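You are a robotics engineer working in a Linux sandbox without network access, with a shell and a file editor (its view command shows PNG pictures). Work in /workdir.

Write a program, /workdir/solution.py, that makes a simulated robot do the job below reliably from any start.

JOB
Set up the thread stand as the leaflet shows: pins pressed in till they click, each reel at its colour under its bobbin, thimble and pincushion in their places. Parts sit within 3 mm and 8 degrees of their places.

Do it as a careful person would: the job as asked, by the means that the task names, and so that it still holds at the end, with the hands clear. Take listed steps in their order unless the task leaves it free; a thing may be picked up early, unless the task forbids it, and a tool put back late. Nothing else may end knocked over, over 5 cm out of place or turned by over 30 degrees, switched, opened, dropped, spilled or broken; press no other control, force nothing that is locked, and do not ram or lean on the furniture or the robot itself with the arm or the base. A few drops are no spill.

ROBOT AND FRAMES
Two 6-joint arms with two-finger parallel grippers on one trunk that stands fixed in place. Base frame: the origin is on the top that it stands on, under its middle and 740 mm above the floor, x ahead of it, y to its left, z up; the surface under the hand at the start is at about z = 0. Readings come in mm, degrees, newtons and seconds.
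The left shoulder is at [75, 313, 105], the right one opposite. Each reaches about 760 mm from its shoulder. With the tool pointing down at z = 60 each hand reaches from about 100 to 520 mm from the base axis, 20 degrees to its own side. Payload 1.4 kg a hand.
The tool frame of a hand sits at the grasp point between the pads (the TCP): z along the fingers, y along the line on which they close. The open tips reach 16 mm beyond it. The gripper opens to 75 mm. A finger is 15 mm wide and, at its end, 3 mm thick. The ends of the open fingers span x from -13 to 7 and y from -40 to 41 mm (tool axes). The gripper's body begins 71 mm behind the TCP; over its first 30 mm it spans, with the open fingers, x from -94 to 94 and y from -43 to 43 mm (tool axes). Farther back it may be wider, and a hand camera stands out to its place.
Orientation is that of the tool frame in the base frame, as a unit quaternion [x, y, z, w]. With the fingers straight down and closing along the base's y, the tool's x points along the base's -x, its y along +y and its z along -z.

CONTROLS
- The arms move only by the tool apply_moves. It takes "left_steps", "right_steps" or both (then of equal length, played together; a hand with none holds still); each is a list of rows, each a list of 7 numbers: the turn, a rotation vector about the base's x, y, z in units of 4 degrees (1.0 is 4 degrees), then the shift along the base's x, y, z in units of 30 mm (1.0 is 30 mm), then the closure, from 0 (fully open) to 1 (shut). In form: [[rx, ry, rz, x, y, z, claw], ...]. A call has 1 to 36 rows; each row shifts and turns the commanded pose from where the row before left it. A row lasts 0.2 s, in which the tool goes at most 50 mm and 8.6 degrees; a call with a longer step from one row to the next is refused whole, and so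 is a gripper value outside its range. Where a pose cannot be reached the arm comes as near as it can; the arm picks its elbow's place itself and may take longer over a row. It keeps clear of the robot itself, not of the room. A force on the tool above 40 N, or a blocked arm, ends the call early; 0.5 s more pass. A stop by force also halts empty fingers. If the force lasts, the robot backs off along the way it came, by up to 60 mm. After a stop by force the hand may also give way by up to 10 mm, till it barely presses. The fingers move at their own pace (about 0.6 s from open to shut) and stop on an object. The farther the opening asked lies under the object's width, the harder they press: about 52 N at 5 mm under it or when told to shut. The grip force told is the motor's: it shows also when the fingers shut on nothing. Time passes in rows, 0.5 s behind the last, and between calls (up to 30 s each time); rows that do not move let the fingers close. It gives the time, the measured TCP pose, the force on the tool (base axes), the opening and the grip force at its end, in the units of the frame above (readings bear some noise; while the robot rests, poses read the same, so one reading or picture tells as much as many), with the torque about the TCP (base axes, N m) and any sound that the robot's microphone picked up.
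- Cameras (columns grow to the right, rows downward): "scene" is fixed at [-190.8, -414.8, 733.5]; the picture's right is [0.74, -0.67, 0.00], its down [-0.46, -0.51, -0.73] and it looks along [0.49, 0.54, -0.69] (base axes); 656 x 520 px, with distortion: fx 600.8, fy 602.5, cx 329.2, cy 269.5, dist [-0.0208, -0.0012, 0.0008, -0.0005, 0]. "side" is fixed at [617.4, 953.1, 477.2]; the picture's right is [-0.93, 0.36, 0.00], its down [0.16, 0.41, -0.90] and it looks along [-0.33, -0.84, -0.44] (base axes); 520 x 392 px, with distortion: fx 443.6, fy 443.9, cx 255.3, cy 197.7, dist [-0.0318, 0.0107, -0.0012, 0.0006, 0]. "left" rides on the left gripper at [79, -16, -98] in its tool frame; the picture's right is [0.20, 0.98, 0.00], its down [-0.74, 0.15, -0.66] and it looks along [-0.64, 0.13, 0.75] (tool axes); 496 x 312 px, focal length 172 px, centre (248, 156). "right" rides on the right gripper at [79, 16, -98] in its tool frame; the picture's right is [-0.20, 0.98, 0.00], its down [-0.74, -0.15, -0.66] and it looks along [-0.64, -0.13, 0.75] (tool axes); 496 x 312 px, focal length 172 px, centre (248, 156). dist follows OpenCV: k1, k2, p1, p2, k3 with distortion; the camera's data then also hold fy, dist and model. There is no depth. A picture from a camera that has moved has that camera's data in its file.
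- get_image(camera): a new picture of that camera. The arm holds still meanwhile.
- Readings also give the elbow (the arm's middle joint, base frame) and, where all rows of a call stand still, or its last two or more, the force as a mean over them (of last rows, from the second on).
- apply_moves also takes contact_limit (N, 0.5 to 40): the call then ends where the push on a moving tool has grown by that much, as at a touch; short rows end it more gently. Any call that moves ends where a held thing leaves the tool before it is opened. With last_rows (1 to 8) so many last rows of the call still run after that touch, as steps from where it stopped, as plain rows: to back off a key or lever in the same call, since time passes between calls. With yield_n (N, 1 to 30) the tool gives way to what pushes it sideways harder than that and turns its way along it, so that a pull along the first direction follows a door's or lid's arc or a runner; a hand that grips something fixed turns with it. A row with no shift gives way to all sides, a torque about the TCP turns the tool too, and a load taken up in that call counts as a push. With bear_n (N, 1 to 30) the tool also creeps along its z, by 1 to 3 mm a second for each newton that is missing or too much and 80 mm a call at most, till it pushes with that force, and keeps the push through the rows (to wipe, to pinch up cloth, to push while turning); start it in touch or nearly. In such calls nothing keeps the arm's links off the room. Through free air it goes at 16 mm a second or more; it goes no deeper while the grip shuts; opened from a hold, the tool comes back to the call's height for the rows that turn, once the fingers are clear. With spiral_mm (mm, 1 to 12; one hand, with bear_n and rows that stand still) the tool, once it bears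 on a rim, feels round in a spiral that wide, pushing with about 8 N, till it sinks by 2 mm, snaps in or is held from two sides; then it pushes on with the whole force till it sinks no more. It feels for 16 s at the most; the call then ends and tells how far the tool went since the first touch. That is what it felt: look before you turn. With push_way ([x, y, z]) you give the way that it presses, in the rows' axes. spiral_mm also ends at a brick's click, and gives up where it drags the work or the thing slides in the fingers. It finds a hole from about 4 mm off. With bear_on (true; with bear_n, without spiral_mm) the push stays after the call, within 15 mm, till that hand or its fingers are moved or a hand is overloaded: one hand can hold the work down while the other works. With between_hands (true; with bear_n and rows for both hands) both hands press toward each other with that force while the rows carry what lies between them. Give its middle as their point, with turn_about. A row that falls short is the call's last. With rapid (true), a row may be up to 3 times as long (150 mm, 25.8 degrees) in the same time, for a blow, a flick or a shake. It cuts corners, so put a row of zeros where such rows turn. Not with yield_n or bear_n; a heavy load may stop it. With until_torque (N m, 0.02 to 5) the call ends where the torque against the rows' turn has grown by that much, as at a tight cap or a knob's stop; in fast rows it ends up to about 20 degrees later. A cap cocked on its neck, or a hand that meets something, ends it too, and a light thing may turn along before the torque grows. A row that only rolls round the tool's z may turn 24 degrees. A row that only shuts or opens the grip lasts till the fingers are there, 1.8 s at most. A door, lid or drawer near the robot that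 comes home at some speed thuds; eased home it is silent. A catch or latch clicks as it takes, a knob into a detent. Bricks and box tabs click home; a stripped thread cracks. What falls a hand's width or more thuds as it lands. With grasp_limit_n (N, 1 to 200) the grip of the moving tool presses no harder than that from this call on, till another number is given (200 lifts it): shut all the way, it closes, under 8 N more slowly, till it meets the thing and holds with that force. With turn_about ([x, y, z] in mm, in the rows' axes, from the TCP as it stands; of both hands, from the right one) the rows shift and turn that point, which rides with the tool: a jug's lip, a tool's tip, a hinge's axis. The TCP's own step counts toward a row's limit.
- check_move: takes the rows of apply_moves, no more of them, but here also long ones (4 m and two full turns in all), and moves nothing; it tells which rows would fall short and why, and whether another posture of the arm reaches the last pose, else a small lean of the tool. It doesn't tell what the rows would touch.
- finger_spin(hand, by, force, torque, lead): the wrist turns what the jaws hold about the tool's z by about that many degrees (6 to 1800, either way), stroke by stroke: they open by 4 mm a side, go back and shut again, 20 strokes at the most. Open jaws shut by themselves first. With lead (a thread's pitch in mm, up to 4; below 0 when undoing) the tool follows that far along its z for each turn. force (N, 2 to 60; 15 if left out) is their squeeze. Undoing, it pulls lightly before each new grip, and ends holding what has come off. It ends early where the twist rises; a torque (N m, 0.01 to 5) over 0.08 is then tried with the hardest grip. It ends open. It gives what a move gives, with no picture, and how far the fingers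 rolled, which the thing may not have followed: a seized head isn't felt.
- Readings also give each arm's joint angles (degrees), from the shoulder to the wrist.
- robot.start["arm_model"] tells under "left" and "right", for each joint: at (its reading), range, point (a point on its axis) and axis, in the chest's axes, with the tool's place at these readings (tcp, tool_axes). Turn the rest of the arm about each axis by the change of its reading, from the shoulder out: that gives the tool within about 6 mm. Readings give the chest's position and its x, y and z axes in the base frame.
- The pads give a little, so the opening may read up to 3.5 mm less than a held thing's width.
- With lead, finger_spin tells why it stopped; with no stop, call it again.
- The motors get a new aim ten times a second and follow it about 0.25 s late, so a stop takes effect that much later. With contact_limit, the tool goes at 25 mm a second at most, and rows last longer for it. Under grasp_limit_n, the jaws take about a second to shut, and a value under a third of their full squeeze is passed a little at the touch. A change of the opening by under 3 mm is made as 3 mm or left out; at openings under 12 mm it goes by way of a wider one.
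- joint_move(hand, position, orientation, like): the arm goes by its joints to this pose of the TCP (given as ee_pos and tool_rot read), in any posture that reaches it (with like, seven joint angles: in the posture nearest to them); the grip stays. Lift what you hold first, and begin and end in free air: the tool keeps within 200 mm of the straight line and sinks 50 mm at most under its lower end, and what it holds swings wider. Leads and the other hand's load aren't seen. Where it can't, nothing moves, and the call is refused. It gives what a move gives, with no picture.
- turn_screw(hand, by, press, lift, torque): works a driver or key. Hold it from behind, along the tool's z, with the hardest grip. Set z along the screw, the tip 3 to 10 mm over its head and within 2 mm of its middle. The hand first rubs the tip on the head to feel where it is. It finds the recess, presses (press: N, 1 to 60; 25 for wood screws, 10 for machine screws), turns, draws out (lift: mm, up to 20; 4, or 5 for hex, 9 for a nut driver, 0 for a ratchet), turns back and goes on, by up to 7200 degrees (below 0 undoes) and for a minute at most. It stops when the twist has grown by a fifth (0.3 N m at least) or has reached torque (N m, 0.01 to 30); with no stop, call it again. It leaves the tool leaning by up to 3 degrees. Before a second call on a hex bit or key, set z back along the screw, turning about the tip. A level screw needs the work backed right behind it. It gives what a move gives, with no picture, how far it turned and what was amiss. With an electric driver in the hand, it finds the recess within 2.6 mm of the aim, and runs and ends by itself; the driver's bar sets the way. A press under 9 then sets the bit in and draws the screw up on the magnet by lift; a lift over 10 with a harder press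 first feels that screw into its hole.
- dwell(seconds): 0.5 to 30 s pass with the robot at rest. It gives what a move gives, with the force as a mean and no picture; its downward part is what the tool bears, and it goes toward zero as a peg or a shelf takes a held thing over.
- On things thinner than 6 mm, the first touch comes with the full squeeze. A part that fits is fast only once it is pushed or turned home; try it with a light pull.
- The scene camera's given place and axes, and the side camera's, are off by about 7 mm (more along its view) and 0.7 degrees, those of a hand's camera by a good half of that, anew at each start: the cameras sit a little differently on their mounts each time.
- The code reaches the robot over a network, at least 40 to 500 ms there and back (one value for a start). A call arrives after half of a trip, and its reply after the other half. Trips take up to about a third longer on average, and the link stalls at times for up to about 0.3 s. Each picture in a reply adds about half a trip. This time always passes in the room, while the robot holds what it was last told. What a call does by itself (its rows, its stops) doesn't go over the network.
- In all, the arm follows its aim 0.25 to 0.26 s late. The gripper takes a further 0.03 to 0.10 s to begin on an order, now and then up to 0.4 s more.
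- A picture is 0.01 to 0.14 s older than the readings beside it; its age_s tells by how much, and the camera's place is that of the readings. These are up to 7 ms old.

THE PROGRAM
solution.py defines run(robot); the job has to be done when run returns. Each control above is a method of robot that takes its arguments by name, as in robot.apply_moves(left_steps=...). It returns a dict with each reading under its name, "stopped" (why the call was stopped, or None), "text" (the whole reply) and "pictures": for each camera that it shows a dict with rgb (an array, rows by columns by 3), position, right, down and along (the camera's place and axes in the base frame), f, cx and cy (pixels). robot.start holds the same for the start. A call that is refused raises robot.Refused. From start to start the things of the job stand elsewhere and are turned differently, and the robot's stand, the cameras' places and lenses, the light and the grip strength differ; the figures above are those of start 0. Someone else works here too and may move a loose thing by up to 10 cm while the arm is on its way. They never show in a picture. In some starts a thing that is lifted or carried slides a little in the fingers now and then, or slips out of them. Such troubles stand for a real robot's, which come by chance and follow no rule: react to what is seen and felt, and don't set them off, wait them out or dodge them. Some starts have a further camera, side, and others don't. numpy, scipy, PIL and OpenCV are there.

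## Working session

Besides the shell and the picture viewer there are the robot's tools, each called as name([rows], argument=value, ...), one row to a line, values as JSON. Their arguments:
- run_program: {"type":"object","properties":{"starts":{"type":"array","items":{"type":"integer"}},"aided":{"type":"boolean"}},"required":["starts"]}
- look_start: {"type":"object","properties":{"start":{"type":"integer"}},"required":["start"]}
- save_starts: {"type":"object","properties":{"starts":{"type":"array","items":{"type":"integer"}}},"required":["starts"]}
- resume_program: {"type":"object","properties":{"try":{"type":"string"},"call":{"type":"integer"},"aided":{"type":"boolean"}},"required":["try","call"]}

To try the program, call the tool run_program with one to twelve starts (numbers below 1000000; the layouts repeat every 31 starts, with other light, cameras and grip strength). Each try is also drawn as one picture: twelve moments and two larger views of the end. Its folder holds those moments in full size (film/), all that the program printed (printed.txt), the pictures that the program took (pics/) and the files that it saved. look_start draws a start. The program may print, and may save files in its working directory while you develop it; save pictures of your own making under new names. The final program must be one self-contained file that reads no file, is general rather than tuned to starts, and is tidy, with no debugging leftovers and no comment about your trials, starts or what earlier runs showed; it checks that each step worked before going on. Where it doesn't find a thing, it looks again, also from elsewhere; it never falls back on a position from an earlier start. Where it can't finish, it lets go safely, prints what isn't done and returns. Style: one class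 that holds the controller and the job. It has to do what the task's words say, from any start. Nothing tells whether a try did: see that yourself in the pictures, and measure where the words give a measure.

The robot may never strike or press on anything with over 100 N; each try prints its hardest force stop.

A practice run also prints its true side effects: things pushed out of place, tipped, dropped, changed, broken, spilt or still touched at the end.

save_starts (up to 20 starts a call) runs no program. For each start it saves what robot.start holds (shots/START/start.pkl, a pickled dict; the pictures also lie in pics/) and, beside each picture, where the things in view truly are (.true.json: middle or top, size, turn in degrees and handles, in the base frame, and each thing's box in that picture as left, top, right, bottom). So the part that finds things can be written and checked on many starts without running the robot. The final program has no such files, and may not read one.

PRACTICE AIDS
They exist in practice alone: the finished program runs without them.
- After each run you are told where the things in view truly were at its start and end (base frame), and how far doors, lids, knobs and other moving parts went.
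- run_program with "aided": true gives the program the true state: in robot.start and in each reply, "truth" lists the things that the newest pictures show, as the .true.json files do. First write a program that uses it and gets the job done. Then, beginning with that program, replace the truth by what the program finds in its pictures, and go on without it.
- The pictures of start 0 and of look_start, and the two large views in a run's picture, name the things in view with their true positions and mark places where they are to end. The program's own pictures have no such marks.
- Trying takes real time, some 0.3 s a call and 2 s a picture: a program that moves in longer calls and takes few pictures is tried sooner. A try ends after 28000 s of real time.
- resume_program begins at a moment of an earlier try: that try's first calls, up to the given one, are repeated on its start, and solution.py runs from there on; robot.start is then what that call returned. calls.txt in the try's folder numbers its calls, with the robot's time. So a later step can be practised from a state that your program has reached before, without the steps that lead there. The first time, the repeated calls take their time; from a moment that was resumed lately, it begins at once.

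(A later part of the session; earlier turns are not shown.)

```bash
cd /workdir && wc -l src/*.py && cat src/0_head.py src/1_filter.py src/2_room.py
```

```text
   321 src/0_head.py
   218 src/1_filter.py
   308 src/2_room.py
   460 src/3_vision.py
   178 src/4_motion.py
   387 src/5_job.py
   142 src/6_work.py
    38 src/dev.py
  2052 total
"""Sets up the thread stand: pins, reels, bobbins, pincushion and thimble.

One Kalman filter holds the errors of the arms and cameras and the places of all things. Every
picture corrects it, and every move is planned from it. Lengths are in mm, angles in radians.
"""
import contextlib
import itertools
import re
from types import SimpleNamespace as Record

import cv2
import numpy as np
from scipy.sparse.csgraph import dijkstra
from scipy.spatial.transform import Rotation

DEG = np.pi / 180
UP = np.array([0.0, 0.0, 1.0])

# The arms. Joint angles are counted so that the same chain serves both of them.
SIDES = {"left": 1, "right": -1}
LINKS = np.array([[20, 0, 105], [0, 0, 264], [245, 0, 60], [0, 0, -74], [0, 0, 0], [-44, 0, -166.25]])
AXES = (2, 1, 1, 1, 0, 2)
MASSES = np.array([1.2, 1.0, 0.4, 0.4, 0.7])
LIMITS = np.radians([[-148, -88, -88, -178, -88, -118], [148, 118, 85, -2, 88, 118]])
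PLAY = np.radians([0.32, 0.62, 0.46, 0.38, 0.38, 0.45])
JERK = np.radians([0.05, 0.1, 0.13, 0.18, 0.18, 0.18])
STIFFNESS = np.array([80, 80, 80, 10, 10, 10.0])
FOLDED, RAISED = np.radians([[0, -33, 20, -10, 0, 0], [0, -4, -4, -12, 0, 0]])
DOWN = np.diag([-1.0, 1.0, -1.0])
FULL_GAP = 75.0

# An arm's share of the filter: joint offsets, sag, backlash, camera mount, what these leave over, the shift of its
# base, and errors that grow with the joints' angles. Whatever the offsets are, the TCP is about where it reads when
# the arm is at home.
OFFSET, SAG, LASH, MOUNT, WOBBLE = slice(0, 6), slice(6, 10), 10, slice(11, 17), slice(17, 23)
BASE, GAIN = slice(23, 26), slice(26, 30)
ARM_MEAN = np.r_[np.zeros(6), np.radians([0.0, 0.1, 0.5, 1.5, -0.15]), np.zeros(12), 2, 0, 3, np.zeros(4)]
ARM_SPREAD = np.r_[np.radians([0.7, 0.9, 1.1, 2.7, 2.2, 2.5, 0.25, 0.3, 0.8, 1.5, 0.08]), 3.5, 2.5, 3.7,
                   np.radians([0.4] * 3 + [0.08, 0.11, 0.11, 0.16, 0.16, 0.16]), 3, 3, 4,
                   np.radians([0.2, 0.35, 0.35, 0.35])]
HOME = np.radians([0, 26, -16, -9, 0, 0])

# Colour classes after white balance: range of hue and least saturation.
TABLE_COLOUR = np.array([200.0, 192.0, 168.0])
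HUES = {"red": (-11, 18, 0.18), "yellow": (39.5, 64, 0.36), "green": (66, 175, 0.13), "blue": (185, 238, 0.16),
        "purple": (240, 305, 0.13), "pink": (-58, -5, 0.13), "wood": (20, 41, 0.38), "brass": (34, 62, 0.45)}
COLOURS = ("red", "yellow", "green", "blue", "purple", "pink")

# Round things: convex parts from bottom to top, each a colour class and its (radius, height) rings.
SHAPES = {
    "reel": [("own", [(13.9, 3.2), (13.9, 39.7)]), ("white", [(15, 39.7), (15, 42)]), (None, [(4.2, 42)])],
    "bobbin": [("own", [(10.3, 0), (10.3, 12)]), ("own", [(10.55, 12)]), (None, [(3.8, 12)])],
    "pincushion": [("wood", [(20.7, 0), (20.7, 19.4)]), ("red", [(19.4, 19.4), (20.5, 24.9), (14.6, 33), (4, 36)]),
                   (None, [(3.6, 37.6)])],
    "thimble": [("dull", [(9.4, 0), (8.2, 18)]), ("steel", [(8.2, 18), (6, 21), (0.5, 22)])],
    "pin": [("brass", [(5.5, 14.5), (5.5, 15.2)]), ("brass", [(2.5, 15.2), (2.5, 74.2), (1.4, 77.8)])],
    "dot": [("own", [(5.4, 0)])],
    "hole": [("shade", [(3.2, 0)])],
    "mast": [("odd", [(49.7, 4.5), (49.7, 43)])],
}
BARE = {"pin": [("brass", [(2.2, 0), (2.5, 1), (2.5, 14.5)])], "reel": [("white", [(15, 0), (15, 2.3)])]}
SIZES = {"reel": (15, 42), "bobbin": (10.5, 12), "pincushion": (21, 37), "thimble": (9.5, 22),
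         "pin": (3, 79), "dot": (5.4, 0), "hole": (3.2, 0), "mast": (49.7, 45)}

# How a thing is taken: its width between the pads, how far over its foot the fingers end when it stands,
# how far from its foot they take it when it lies, and how much higher they may end where room is short.
GRIPS = {"pin": (5, 46, 50, 14), "reel": (29, 19, 27, 11), "bobbin": (21, 2.5, 6, 4), "pincushion": (41, 14, 14, 1),
         "thimble": (18, 5, 10, 5)}
ALIKE = ("reel", "bobbin")
GRIP_SLACK = np.array([0.8, 0.6, 0.8, DEG, 1.5 * DEG, DEG])
YAWS, TILTS = np.arange(0, 360, 7.5) * DEG, np.arange(-50, 66, 5) * DEG

# Where a hand looks around: bearing and distance from its shoulder, turn and tilt of the tool.
LOOKOUTS = [(-70, 200, 0, 10), (-50, 230, -85, 8), (-35, 230, 0, 10), (-25, 330, 0, 25), (-15, 240, 85, 8),
            (5, 230, 0, 10), (5, 230, -85, 8), (15, 320, 0, 25), (45, 230, 0, 10), (60, 230, 85, 8), (85, 230, 0, 10)]

# The directions in which a wall may stand.
BEARINGS = np.array([[np.cos(angle), np.sin(angle), 0] for angle in np.arange(-105, 106, 15) * DEG])

# Places in the frames of the stand and of the pins' holder.
HOLES = np.array([[x, y, z] for y, z in ((-33, 24), (41, 48)) for x in (-105, -40, 25)], float)
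DOTS = HOLES + [0, -27, 0.5]
RECESS, PEG = np.array([97.0, 37.0, 38.0]), np.array([97.0, -37.0, 24.0])
SOCKETS = np.array([[x, y, 8] for y in (-25, 25) for x in (-50, 0, 50)], float)

# How a thing goes on: its foot's height over the surface when seated, how far over that it enters,
# and how far off the middle it still finds its way.
FITS = {"pin": (-14, 14, 1.3), "reel": (1.5, 63.5, 2.2), "bobbin": (43.5, 21.5, 1.9), "pincushion": (0, 10, 1.4),
        "thimble": (0, 14, 2.2)}
LEAFLET_LEAN = 28 * DEG
MAST_LEAN = -0.33
DETOUR, DRAG_COST = 25.0, 7.0


def require(condition, trouble):
    """Breaks off the step in hand unless a check holds."""
    if not condition:
        raise RuntimeError(trouble)


def turn(axis, angle):
    """Rotation matrices about one coordinate axis."""
    angle = np.asarray(angle, float)
    i, j = (axis + 1) % 3, (axis + 2) % 3
    matrix = np.zeros(angle.shape + (3, 3))
    matrix[..., axis, axis] = 1
    matrix[..., i, i] = matrix[..., j, j] = np.cos(angle)
    matrix[..., j, i], matrix[..., i, j] = np.sin(angle), -np.sin(angle)
    return matrix


def spin(vector):
    return Rotation.from_rotvec(vector).as_matrix()


def spin_of(matrix):
    return Rotation.from_matrix(matrix).as_rotvec()


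def length(vectors):
    return np.linalg.norm(vectors, axis=-1)


def unit(vectors):
    return vectors / np.maximum(length(vectors), 1e-9)[..., None]


def uprighting(axis):
    """The shortest turns that set axes upright."""
    lean = np.cross(axis, UP)
    return spin(unit(lean) * np.arctan2(length(lean), axis[..., 2])[..., None])


def across(axis):
    """Two unit vectors at right angles to an axis and to each other."""
    first = unit(np.cross(axis, np.eye(3)[np.argmin(np.abs(axis))]))
    return np.stack([first, np.cross(axis, first)])


def grid(*ranges):
    return np.stack(np.meshgrid(*ranges, indexing="ij"), -1).reshape(-1, len(ranges)).astype(float)


def span(low, high, step):
    return np.linspace(low, high, int(np.ceil(abs(high - low) / step)) + 1)


def attitude(yaw, tilt, lean=0.0):
    """Tool axes with the camera looking toward yaw, and the fingers tilted that way and leaning to its left."""
    return turn(2, yaw) @ turn(0, lean) @ turn(1, -np.asarray(tilt)) @ DOWN


def backing(tools, run):
    """The ways in which tools back off to the side that they lean to, by some run for each mm that they rise."""
    return UP - run * unit(np.round(tools[..., 2] * [1, 1, 0], 3))


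def shoulder(hand):
    return np.array([60.0, 300.0 * SIDES[hand], 0.0])


def other_than(hand):
    return next(name for name in SIDES if name != hand)


def chain(joints, base=0.0):
    """The places of the joints and of the TCP, the joints' axes, and the tool's axes."""
    places, axes, frame = [base + np.zeros(joints.shape[:-1] + (3,))], [], np.eye(3)
    for j, axis in enumerate(AXES):
        frame = frame @ turn(axis, joints[..., j])
        axes.append(frame[..., axis])
        places.append(places[-1] + frame @ LINKS[j])
    return np.stack(places, -2), np.stack(axes, -2), frame @ DOWN


def forward(joints, base=0.0):
    places, _, tool = chain(joints, base)
    return places[..., 6, :], tool


def steps_between(postures):
    """The turns and shifts of the tool from each posture to the next."""
    places, tools = forward(np.array(postures))
    return spin_of(tools[1:] @ np.swapaxes(tools[:-1], 1, 2)), np.diff(places, axis=0)


def inverse(place, tool):
    """The joint angles for poses of the TCP, counted from the arm's base; NaN where the arm is too short."""
    frame = tool @ DOWN
    wrist = place - frame @ LINKS[5]
    swing = np.arctan2(wrist[..., 1], wrist[..., 0])
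    rest = turn(2, -swing) @ frame
    pitch = np.arctan2(rest[..., 0, 2], rest[..., 2, 2])
    out = length(wrist[..., :2]) - LINKS[3, 2] * np.sin(pitch) - LINKS[0, 0]
    up = wrist[..., 2] - LINKS[3, 2] * np.cos(pitch) - LINKS[0, 2]
    reach, upper, fore = np.hypot(out, up), length(LINKS[1]), length(LINKS[2])
    with np.errstate(invalid="ignore"):
        lift = np.arctan2(out, up) - np.arccos((reach ** 2 + upper ** 2 - fore ** 2) / (2 * reach * upper))
        elbow = np.arccos((reach ** 2 - upper ** 2 - fore ** 2) / (2 * upper * fore))
    elbow = elbow - np.arctan2(LINKS[2, 0], LINKS[2, 2])
    return np.stack([swing, lift, elbow, pitch - lift - elbow, np.arcsin(np.clip(-rest[..., 1, 2], -1, 1)),
                     np.arctan2(rest[..., 1, 0], rest[..., 1, 1])], -1)


def gravity(joints):
    """The torques, in N m, of the arm's own weight on its second to fifth joint."""
    places, axes, tool = chain(joints)
    centres = np.stack([places[..., 1:3, :].mean(-2), places[..., 2:4, :].mean(-2), places[..., 3, :],
                        places[..., 4, :], places[..., 5, :] + tool @ [10, 0, 70]], -2)
    levers = np.stack([MASSES[j:] @ (centres[..., j:, :] - places[..., j + 1, None, :]) for j in range(4)], -2)
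    return (np.cross(levers, -0.00981 * UP) * axes[..., 1:5, :]).sum(-1)


def camera_mount(hand):
    """The nominal place and axes of a hand's camera in its tool frame."""
    side = SIDES[hand]
    along, right = unit(np.array([-0.6428, 0.1328 * side, 0.7545])), np.array([0.2029 * side, 0.9792, 0])
    down = unit(np.cross(along, right))
    return np.array([78.5, -16.2 * side, -97.7]), np.stack([np.cross(down, along), down, along], 1)


def finger(gap, side):
    """Points on the faces of one finger, in the tool frame."""
    points = []
    for z in span(16, -62, 6):
        rear = np.interp(-z, [-16, 28, 45], [-13, -58, -95])
        inner, outer = 0.06 * max(-z, 0), np.interp(-z, [-16, 10, 50], [3, 7.5, 24.5])
        points += [grid(span(rear, 7, 7), [inner, outer], [z]), grid([rear, 7], span(inner, outer, 6)[1:-1], [z])]
    return (np.concatenate(points) + [0, gap / 2, 0]) * [1, side, 1]


def prism(x, y, top, radius=0.0, half=(0.0, 0.0), yaw=0.0, bottom=0.0, slope=0.0):
    """An upright solid on a rounded rectangle. Its top may slope along its own x."""
    return [x, y, yaw, half[0], half[1], radius, bottom, top, slope]


def body_solids(bases):
    """The robot's mast and the arms' bases."""
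    solids = [prism(0, 0, 45, 50), prism(0, 0, 62, 45, bottom=45), prism(0, 0, 100, 34, bottom=62)]
    solids += [prism(MAST_LEAN * (z - 60), 0, z + 20, 23, bottom=z - 20) for z in range(120, 900, 40)]
    for x, y, _ in bases:
        solids += [prism(x, y, 5, half=(38, 100)), prism(x, y, 140, 41)]
    return np.array(solids)


def skirts(bases):
    """The room that the arms' bases take up beyond what is seen of them."""
    return np.array([prism(x, y, top, radius, half) for x, y, _ in bases
                     for top, radius, half in ((18, 0, (38, 100)), (38, 14, (25, 66)), (58, 27, (12, 33)))])


def prism_distance(points, solid, flat=False):
    """The signed distance of points from prisms, or with flat from their footprints."""
    x, y, yaw, half_x, half_y, radius, bottom, top, slope = np.transpose(solid)
    dx, dy = points[..., 0] - x, points[..., 1] - y
    along, aside = dx * np.cos(yaw) + dy * np.sin(yaw), dy * np.cos(yaw) - dx * np.sin(yaw)
    a, b = np.abs(along) - half_x, np.abs(aside) - half_y
    level = np.hypot(np.maximum(a, 0), np.maximum(b, 0)) + np.minimum(np.maximum(a, b), 0) - radius
    if flat:
        return level
    over = np.maximum((points[..., 2] - top - slope * along) / np.hypot(1, slope), bottom - points[..., 2])
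    return np.where((level > 0) & (over > 0) & (slope == 0), np.hypot(level, over), np.maximum(level, over))


def prism_corners(solid):
    x, y, yaw, half_x, half_y, radius, bottom, top, slope = solid
    angles = (np.arange(16) + 0.5) * np.pi / 8
    rim = np.c_[np.cos(angles), np.sin(angles)]
    rim = rim * radius + np.sign(rim) * [half_x, half_y]
    rim = np.linspace(rim, np.roll(rim, 1, 0), 5)[1:].reshape(-1, 2)
    corners = np.r_[np.c_[rim, np.full(len(rim), bottom)], np.c_[rim, top + slope * rim[:, 0]]]
    return corners @ turn(2, yaw).T + [x, y, 0]


def project(view, points):
    """The pixels of points; NaN for those far outside the field of view."""
    local = (points - view.place) @ view.axes
    with np.errstate(invalid="ignore"):
        flat = local[..., :2] / np.where(local[..., 2:] > 0.25 * length(local)[..., None], local[..., 2:], np.nan)
    return (flat * distortion(view, flat) + skew(view, flat)) * view.focal + view.centre


def distortion(view, flat):
    square = np.minimum((flat ** 2).sum(-1, keepdims=True), 1.0)
    return 1 + view.lens[0] * square + view.lens[1] * square ** 2


def skew(view, flat):
    pull = view.lens[[3, 2]]
    return 2 * flat * (flat @ pull)[..., None] + pull * (flat ** 2).sum(-1, keepdims=True)


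def ray(view, pixels):
    """The directions in which pixels look, scaled to unit depth."""
    seen = flat = (np.asarray(pixels, float) - view.centre) / view.focal
    for _ in range(3):
        flat = (seen - skew(view, flat)) / distortion(view, flat)
    return np.concatenate([flat, np.ones(flat.shape[:-1] + (1,))], -1) @ view.axes.T


def at_height(view, pixels, height):
    """Where the rays of pixels meet a level plane."""
    way = ray(view, pixels)
    return view.place + way * ((height - view.place[2]) / np.minimum(way[..., 2], -1e-3))[..., None]


def sample(image, pixels):
    """Bilinear samples of an image on a two-dimensional array of pixels; zero outside."""
    return cv2.remap(image, np.nan_to_num(pixels, nan=-9).astype(np.float32), None, cv2.INTER_LINEAR)


def paint(mask, pixels, value=1, margin=0):
    """Fills the convex hull of pixels."""
    pixels = pixels[np.isfinite(pixels[:, 0])]
    if len(pixels) > 2:
        hull = np.round(cv2.convexHull(pixels.astype(np.float32)) * 16).astype(np.int32)
        cv2.fillConvexPoly(mask, hull, value, shift=4)
        if margin:
            cv2.polylines(mask, [hull], True, value, 2 * margin, shift=4)
    return mask


class ThreadStandJob:
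    """The controller and the job."""

    def __init__(self, robot):
        self.robot = robot
        self.random = np.random.default_rng(0)
        self.state, self.spread = np.zeros(0), np.zeros((0, 0))
        self.cameras = {name: self.add_state(np.zeros(6), [5, 5, 6] + [0.55 * DEG] * 3)
< truncated lines 341-620 >
...points.min(1) - 35, points.max(1) + 35
        for solid, top in zip(solids, tops):
            extent = np.hypot(solid[3], solid[4]) + solid[5]
            close = ((low[:, :2] < solid[:2] + extent) & (high[:, :2] > solid[:2] - extent)).all(1)
            close &= (low[:, 2] < top) & (high[:, 2] > solid[6])
            if close.any():
                least[close] = np.minimum(least[close], prism_distance(points[close], solid).min(1))
        return least

    @staticmethod
    def from_arms(points, balls, far):
        """How far a hand is from its own upper arm, and hand and arm from the balls of the other arm."""
        least = (length(balls[:, 3:-1, None, :3] - far[:, :3]) - balls[:, 3:-1, None, 3] - far[:, 3]).min((1, 2))
        for ball in [*np.swapaxes(balls[:, :5], 0, 1), *np.broadcast_to(far[:, None], (len(far), len(balls), 4))]:
            close = length(ball[:, :3] - balls[:, -1, :3]) < 170 + ball[:, 3]
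            apart = length(points[close, ::2] - ball[close, None, :3]).min(1) - ball[close, 3]
            least[close] = np.minimum(least[close], apart)
        return least

    def clearance(self, hand, joints, gap, work=None, load=None, leave_out=()):
        """How far an arm, in each of several postures, stays from the table, the things and the robot.

        At a place of work, the fingertips may come close to its floor and the other arm counts as parked. The robot
        guards itself by its motors' readings, so the postures that these tell have to be clear of it as well.
        """
        def placed(postures, base, parts, step):
            place, tool = forward(postures, base)
            points = place[:, None] + np.concatenate(parts)[::step] @ np.swapaxes(tool, 1, 2)
            return points, self.arm_balls(postures, base)

        parts, other = self.hand_parts(hand, gap), other_than(hand)
        far, floor = (self.true_joints(other), 0) if work is None else (self.parking(other, work), work[2])
        if load:
            rings = grid(span(0, load.height, 6), np.arange(8) * np.pi / 4)
            parts.append(load.foot + rings[:, :1] * load.axis
                         + load.radius * np.c_[np.cos(rings[:, 1]), np.sin(rings[:, 1])] @ across(load.axis))
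        points, balls = placed(self.motor_joints(hand, joints), shoulder(hand), parts[:4], 3)
        far_balls, bases = self.arm_balls(self.motor_joints(other, far), shoulder(other)), [*map(shoulder, SIDES)]
        guarded = np.minimum(self.from_solids(points, balls, np.r_[body_solids(bases), skirts(bases)]),
                             self.from_arms(points, balls, far_balls))
        points, balls = placed(joints, self.base(hand), parts, 2 if work is None else 1)
        if work is not None:
            tips = points[:, :2 * len(parts[0]), 2]
            tips[(tips > floor + 1) & (tips < floor + 10)] = floor + 10
        return np.min([0.45 * guarded + 4.5, points[..., 2].min(1) - min(floor, 0), self.from_walls(balls),
                       self.from_solids(points, balls, self.solids(leave_out)[1]),
                       self.from_arms(points, balls, self.arm_balls(far, self.base(other)))], 0)

    def leeway(self, hand, joints):
        """How far postures are from the ends of the joints, a straight elbow and a wrist over the shoulder."""
        valid = np.isfinite(joints).all(-1)
        joints = np.nan_to_num(joints)
        motors = self.motor_joints(hand, joints) + self.arms[hand].bias
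        margin = np.minimum(np.minimum(motors - LIMITS[0], LIMITS[1] - motors).min(-1), motors[..., 2] + 62 * DEG)
        wrist = chain(motors)[0][..., 4, :2]
        out = wrist[..., 0] * np.cos(motors[..., 0]) + wrist[..., 1] * np.sin(motors[..., 0])
        return np.where(valid & (out > 70), margin, -1.0)

    # ---------------------------------------------------------------- plans

    def route(self, hand, goal, margin=16):
        """The postures of a short way to a goal posture that keeps clear of everything, or None."""
        arm, start = self.arms[hand], self.true_joints(hand)
        gap = arm.gap if arm.load else max(arm.gap, arm.opening)
        ends = np.array([start, goal])
        (end_places, end_tools), tight = forward(ends), self.clearance(hand, ends, gap, load=arm.load)
        bars = np.minimum(12 * DEG, 0.6 * length(self.motor_joints(hand, ends)[:, None] - arm.barred).min(0))

        def free(joints):
            away = length(forward(joints)[0][:, None] - end_places)
            needed = np.minimum(margin, (tight - 1.5 + 0.15 * away).min(1))
            barred = length(self.motor_joints(hand, joints)[:, None] - arm.barred) < bars
            return ((self.clearance(hand, joints, gap, load=arm.load) >= needed) & ~barred.any(1)
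                    & (self.leeway(hand, joints) > min(DEG, self.leeway(hand, ends).min() - DEG)))

        def passable(first, last):
            line = np.linspace(first, last, int(np.abs(last - first).max() / (1.5 * DEG)) + 3)
            return free(line[1::5]).all() and free(line).all()

        if passable(start, goal):
            return ends
        lifts = np.zeros((11, 6))
        lifts[:, 1:4] = np.radians([[-6, 0, 0], [-12, 0, 0], [-20, 0, 0], [-30, 0, 0], [0, -10, 0], [0, -22, 0],
                                    [-14, 10, 0], [-28, 18, 0], [-42, 22, 0], [8, -20, 8], [0, -12, -14]])
        shares = self.random.uniform(-0.15, 1.15, (90, 6))
        spread = start + shares * (goal - start)
        spread[:, 0] += self.random.normal(0, 12 * DEG, 90)
        spread[:, 1:4] = self.random.uniform(np.radians([-45, -35, -40]), np.radians([15, 25, -7]), (90, 3))
        asides = inverse(end_places + grid([-45, 0, 45], [-45, 0, 45], [25])[:, None], end_tools).reshape(-1, 6)
        nodes = np.r_[start + lifts, goal + lifts, asides[np.isfinite(asides).all(1)], spread, arm.trail]
        nodes = np.r_[ends, nodes[free(nodes)]]
        costs = length((nodes[:, None] - nodes) * [1, 1.2, 1.2, 0.7, 0.6, 0.4]) + 0.15
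        costs[0, 1] = costs[1, 0] = 0
        checked = set()
        for _ in range(250):
            before = dijkstra(costs, indices=0, return_predecessors=True)[1]
            if before[1] < 0:
                break
            way = [1]
            while way[0]:
                way.insert(0, before[way[0]])
            for a, b in zip(way, way[1:]):
                if (a, b) not in checked:
                    if not passable(nodes[a], nodes[b]):
                        costs[a, b] = costs[b, a] = 0
                        break
                    checked.add((a, b))
            else:
                return nodes[way]
        return None

    @staticmethod
    def floor_under(thing, foot, axis):
        return foot[2] + min(axis[2] * thing.height, 0) - thing.radius * length(axis[:2])

    def holds(self, thing, foot, axis, higher, aside, lean=0):
        """The ways to take a thing: the tool's axes by hold and yaw, and its foot and axis in the tool frame."""
        if axis[2] > 0.7:
            tilts, height, below = TILTS, GRIPS[thing.kind][1] + higher, foot
            tools = attitude(YAWS, tilts[:, None], lean * DEG)
        else:
            tilts, height = np.tile(TILTS, 2), max(thing.radius - 9, 1.6) + min(higher, thing.radius / 3)
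            below = (foot + axis * GRIPS[thing.kind][2]) * [1, 1, 0] + self.floor_under(thing, foot, axis) * UP
            tools = attitude(np.arctan2(axis[1], axis[0]) + np.repeat([0, np.pi], len(TILTS)), tilts)[:, None]
        up = tools[:, 0, 2]
        pad = np.clip(-3 + 6 * np.clip(tilts / (40 * DEG), -1, 1) + aside, -10, 4)[:, None] * [1, 0, 0] + 11 * UP
        lowest = np.minimum(up @ [7, 0, 16], up @ [-13, 0, 16])
        feet = pad - up * (height + (pad * up).sum(1) - lowest)[:, None] + (foot - below) @ tools[:, 0]
        return tools, feet, axis @ tools[:, 0]

    @staticmethod
    def foot_first(thing, foot, axis):
        """Of a held thing whose ends are alike, counts the end that points out of the fingers as its foot."""
        flip = (axis[..., 2:] > 0) & (thing.kind in ALIKE)
        return foot + flip * axis * thing.height, np.where(flip, -axis, axis)

    def stances(self, hand, thing, tools, feet, foot, floor, rise, gap):
        """The cost of each hold and yaw for having a thing's foot at a place, and for lifting it off."""
        places = foot - (tools @ feet[:, None, :, None])[..., 0]
        low, high = self.posture(hand, places, tools), self.posture(hand, places + rise, tools)
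        leeway = np.minimum(self.leeway(hand, low), self.leeway(hand, high))
        good, cost = leeway > 2.5 * DEG, np.full(leeway.shape, np.inf)
        if good.any():
            beneath = [part for part in self.parts if part.done and length((self.pose_of(part)[0] - foot)[:2]) < 5]
            batches = np.array_split(np.r_[low[good], high[good]], good.sum() // 100 + 1)
            clear = np.concatenate([self.clearance(hand, joints, gap, np.r_[foot[:2], floor], None, [thing, *beneath])
                                    for joints in batches]).reshape(2, -1).min(0)
            cost[good] = (np.where(clear > 1.5, np.maximum(10 - clear, 0) ** 2 / 6, np.inf)
                          + np.maximum(7 - leeway[good] / DEG, 0) ** 2 / 12
                          + (low[good, 4] / (45 * DEG)) ** 2 + (low[good, 5] / (110 * DEG)) ** 2
                          + (np.maximum(-low[good, 2] - 30 * DEG, 0) / (25 * DEG)) ** 2)
        for used, tool, place in thing.tried:
            if used == hand and length(place - foot) < 15:
                cost += 8 * np.exp(-((tools - tool) ** 2).sum((-1, -2)) / 0.3)
        return cost

    def seatings(self, hand, thing, feet, ups, seat):
        """The costs and tool axes, by hold and yaw, for seating a thing with a direction of the tool upward."""
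        tools, foot = turn(2, YAWS) @ (uprighting(ups @ DOWN) @ DOWN)[:, None], self.in_frame(seat.frame, seat.point)
        return self.stances(hand, thing, tools, feet, foot, foot[2] if seat.entry else 0, seat.rise * UP,
                            GRIPS[thing.kind][0] + 12), tools

    def plans(self, thing, foot, axis, seat):
        """The ways of taking a thing to a seat, if need be by way of the table, the best first.

        Where room is short, the hand opens less, comes in along its fingers, and takes the thing higher up or
        with the edge of its pads.
        """
        options, (width, _, _, higher) = [], GRIPS[thing.kind]
        for extra, spare, run, *hold in ((0, 16, 0, 0, 0), (1, 14, 0.6, 0, 0), (2, 12, 1.5, 0, 0),
                                         (3, 10, 1.2, higher, 0), (6, 10, 1.5, 0, 8), (6, 10, 1.5, 0, -8)):
            if any(option.cost < extra + 1 for option in options):
                break
            tools, feet, axes = self.holds(thing, foot, axis, *hold)
            held_feet, held_axes = self.foot_first(thing, feet, axes)
            awkward = np.minimum(((np.arctan2(-held_axes[:, 0], -held_axes[:, 2]) - 10 * DEG) / (25 * DEG)) ** 2, 20)
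            for hand in SIDES:
                found = self.reaches(hand, thing, foot, axis, tools, feet, width + spare, run)
                rows, onward = sorted({option.row for option in found}), np.zeros(len(feet))
                if rows:
                    onward[rows] = self.seatings(hand, thing, held_feet[rows], held_axes[rows], seat)[0].min(1)
                onward = np.minimum(onward, np.inf if thing.kind == "pin" and axis[2] > 0.7 else DETOUR) + awkward
                for option in found:
                    option.cost += extra + onward[option.row]
                options += [option for option in found if np.isfinite(option.cost)]
        return sorted(options, key=lambda option: option.cost)

    def reaches(self, hand, thing, foot, axis, tools, feet, gap, run):
        """Those of some holds that a hand can get to, on a slant with some run unless the thing is in a socket."""
        ways = backing(tools, run * (thing.frame is thing.own))
        cost = self.stances(hand, thing, tools, feet, foot, self.floor_under(thing, foot, axis),
                            self.lift(thing, axis) * ways, gap)
        good = np.isfinite(cost)
        eyes = foot + (tools @ (camera_mount(hand)[0] - feet)[:, None, :, None])[good][..., 0]
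        sights = np.linspace(foot + axis * thing.height * 0.7, eyes, 12)[1:, :, None]
        cost[good] += 4 * (prism_distance(sights, self.solids([thing])[1]) < 0).any((0, 2))
        return [Record(cost=cost[i, j], thing=thing, hand=hand, row=i, tool=tools[i, j], hold=feet[i], way=ways[i, j],
                       gap=gap, drags=False) for i, j in np.argwhere(good)]

    def drags(self, thing):
        """The ways of sliding a cramped thing out: a bobbin under the shut fingers, a thimble between leaning ones."""
        (foot, axis), (width, height, _, higher), options = self.pose_of(thing), GRIPS[thing.kind], []
        styles = {"bobbin": [(0, 1.2, thing.height - height, -8, 0)],
                  "thimble": [(width + 14, 0.45, higher, 0, lean) for lean in (-30, -20, -10, 10, 20, 30)]}
        for (gap, run, *hold), hand in itertools.product(styles.get(thing.kind, []) * bool(axis[2] > 0.7), SIDES):
            tools, feet, _ = self.holds(thing, foot, axis, *hold)
            rows = (TILTS < 0) | (gap > 0)
            options += self.reaches(hand, thing, foot, axis, tools[rows], feet[rows], gap, run)
        for option in options:
            option.cost, option.drags = option.cost + DRAG_COST, True
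        return options

    @staticmethod
    def varied(options, count):
        """The best of some options one after the other, each unlike those before it."""
        costs, tools = np.array([option.cost for option in options]), np.array([option.tool for option in options])
        for _ in range(min(count, len(options))):
            best = costs.argmin()
            yield options[best]
            same = [option.hand == options[best].hand and option.thing is options[best].thing for option in options]
            costs += 5 * np.exp(-((tools - tools[best]) ** 2).sum((1, 2)) / 0.1) * same
            costs[best] = np.inf

    @staticmethod
    def lift(thing, axis):
        """How far over its grip the hand stays while it travels."""
        return max(thing.height + 12, 52) - GRIPS[thing.kind][1] if axis[2] > 0.7 else 45

    def free_spots(self, hand, goal):
        """Clear places on the table in easy reach of a hand, well apart, those near a goal first."""
        spots, chosen = grid(span(130, 430, 25), span(-420, 420, 25), [0]), []
        room = prism_distance(spots[:, None], self.solids()[1], flat=True).min(1)
        room = np.minimum(room, (self.bounds - spots @ BEARINGS.T).min(1) - 100)
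        cost = (length(spots - goal) + 2 * np.abs(length(spots - shoulder(hand)) - 300) - 4 * np.minimum(room, 90))
        for spot in spots[room > 40][np.argsort(cost[room > 40])]:
            if len(chosen) < 10 and all(length(spot - other) > 70 for other in chosen):
                chosen.append(spot)
        return chosen
```

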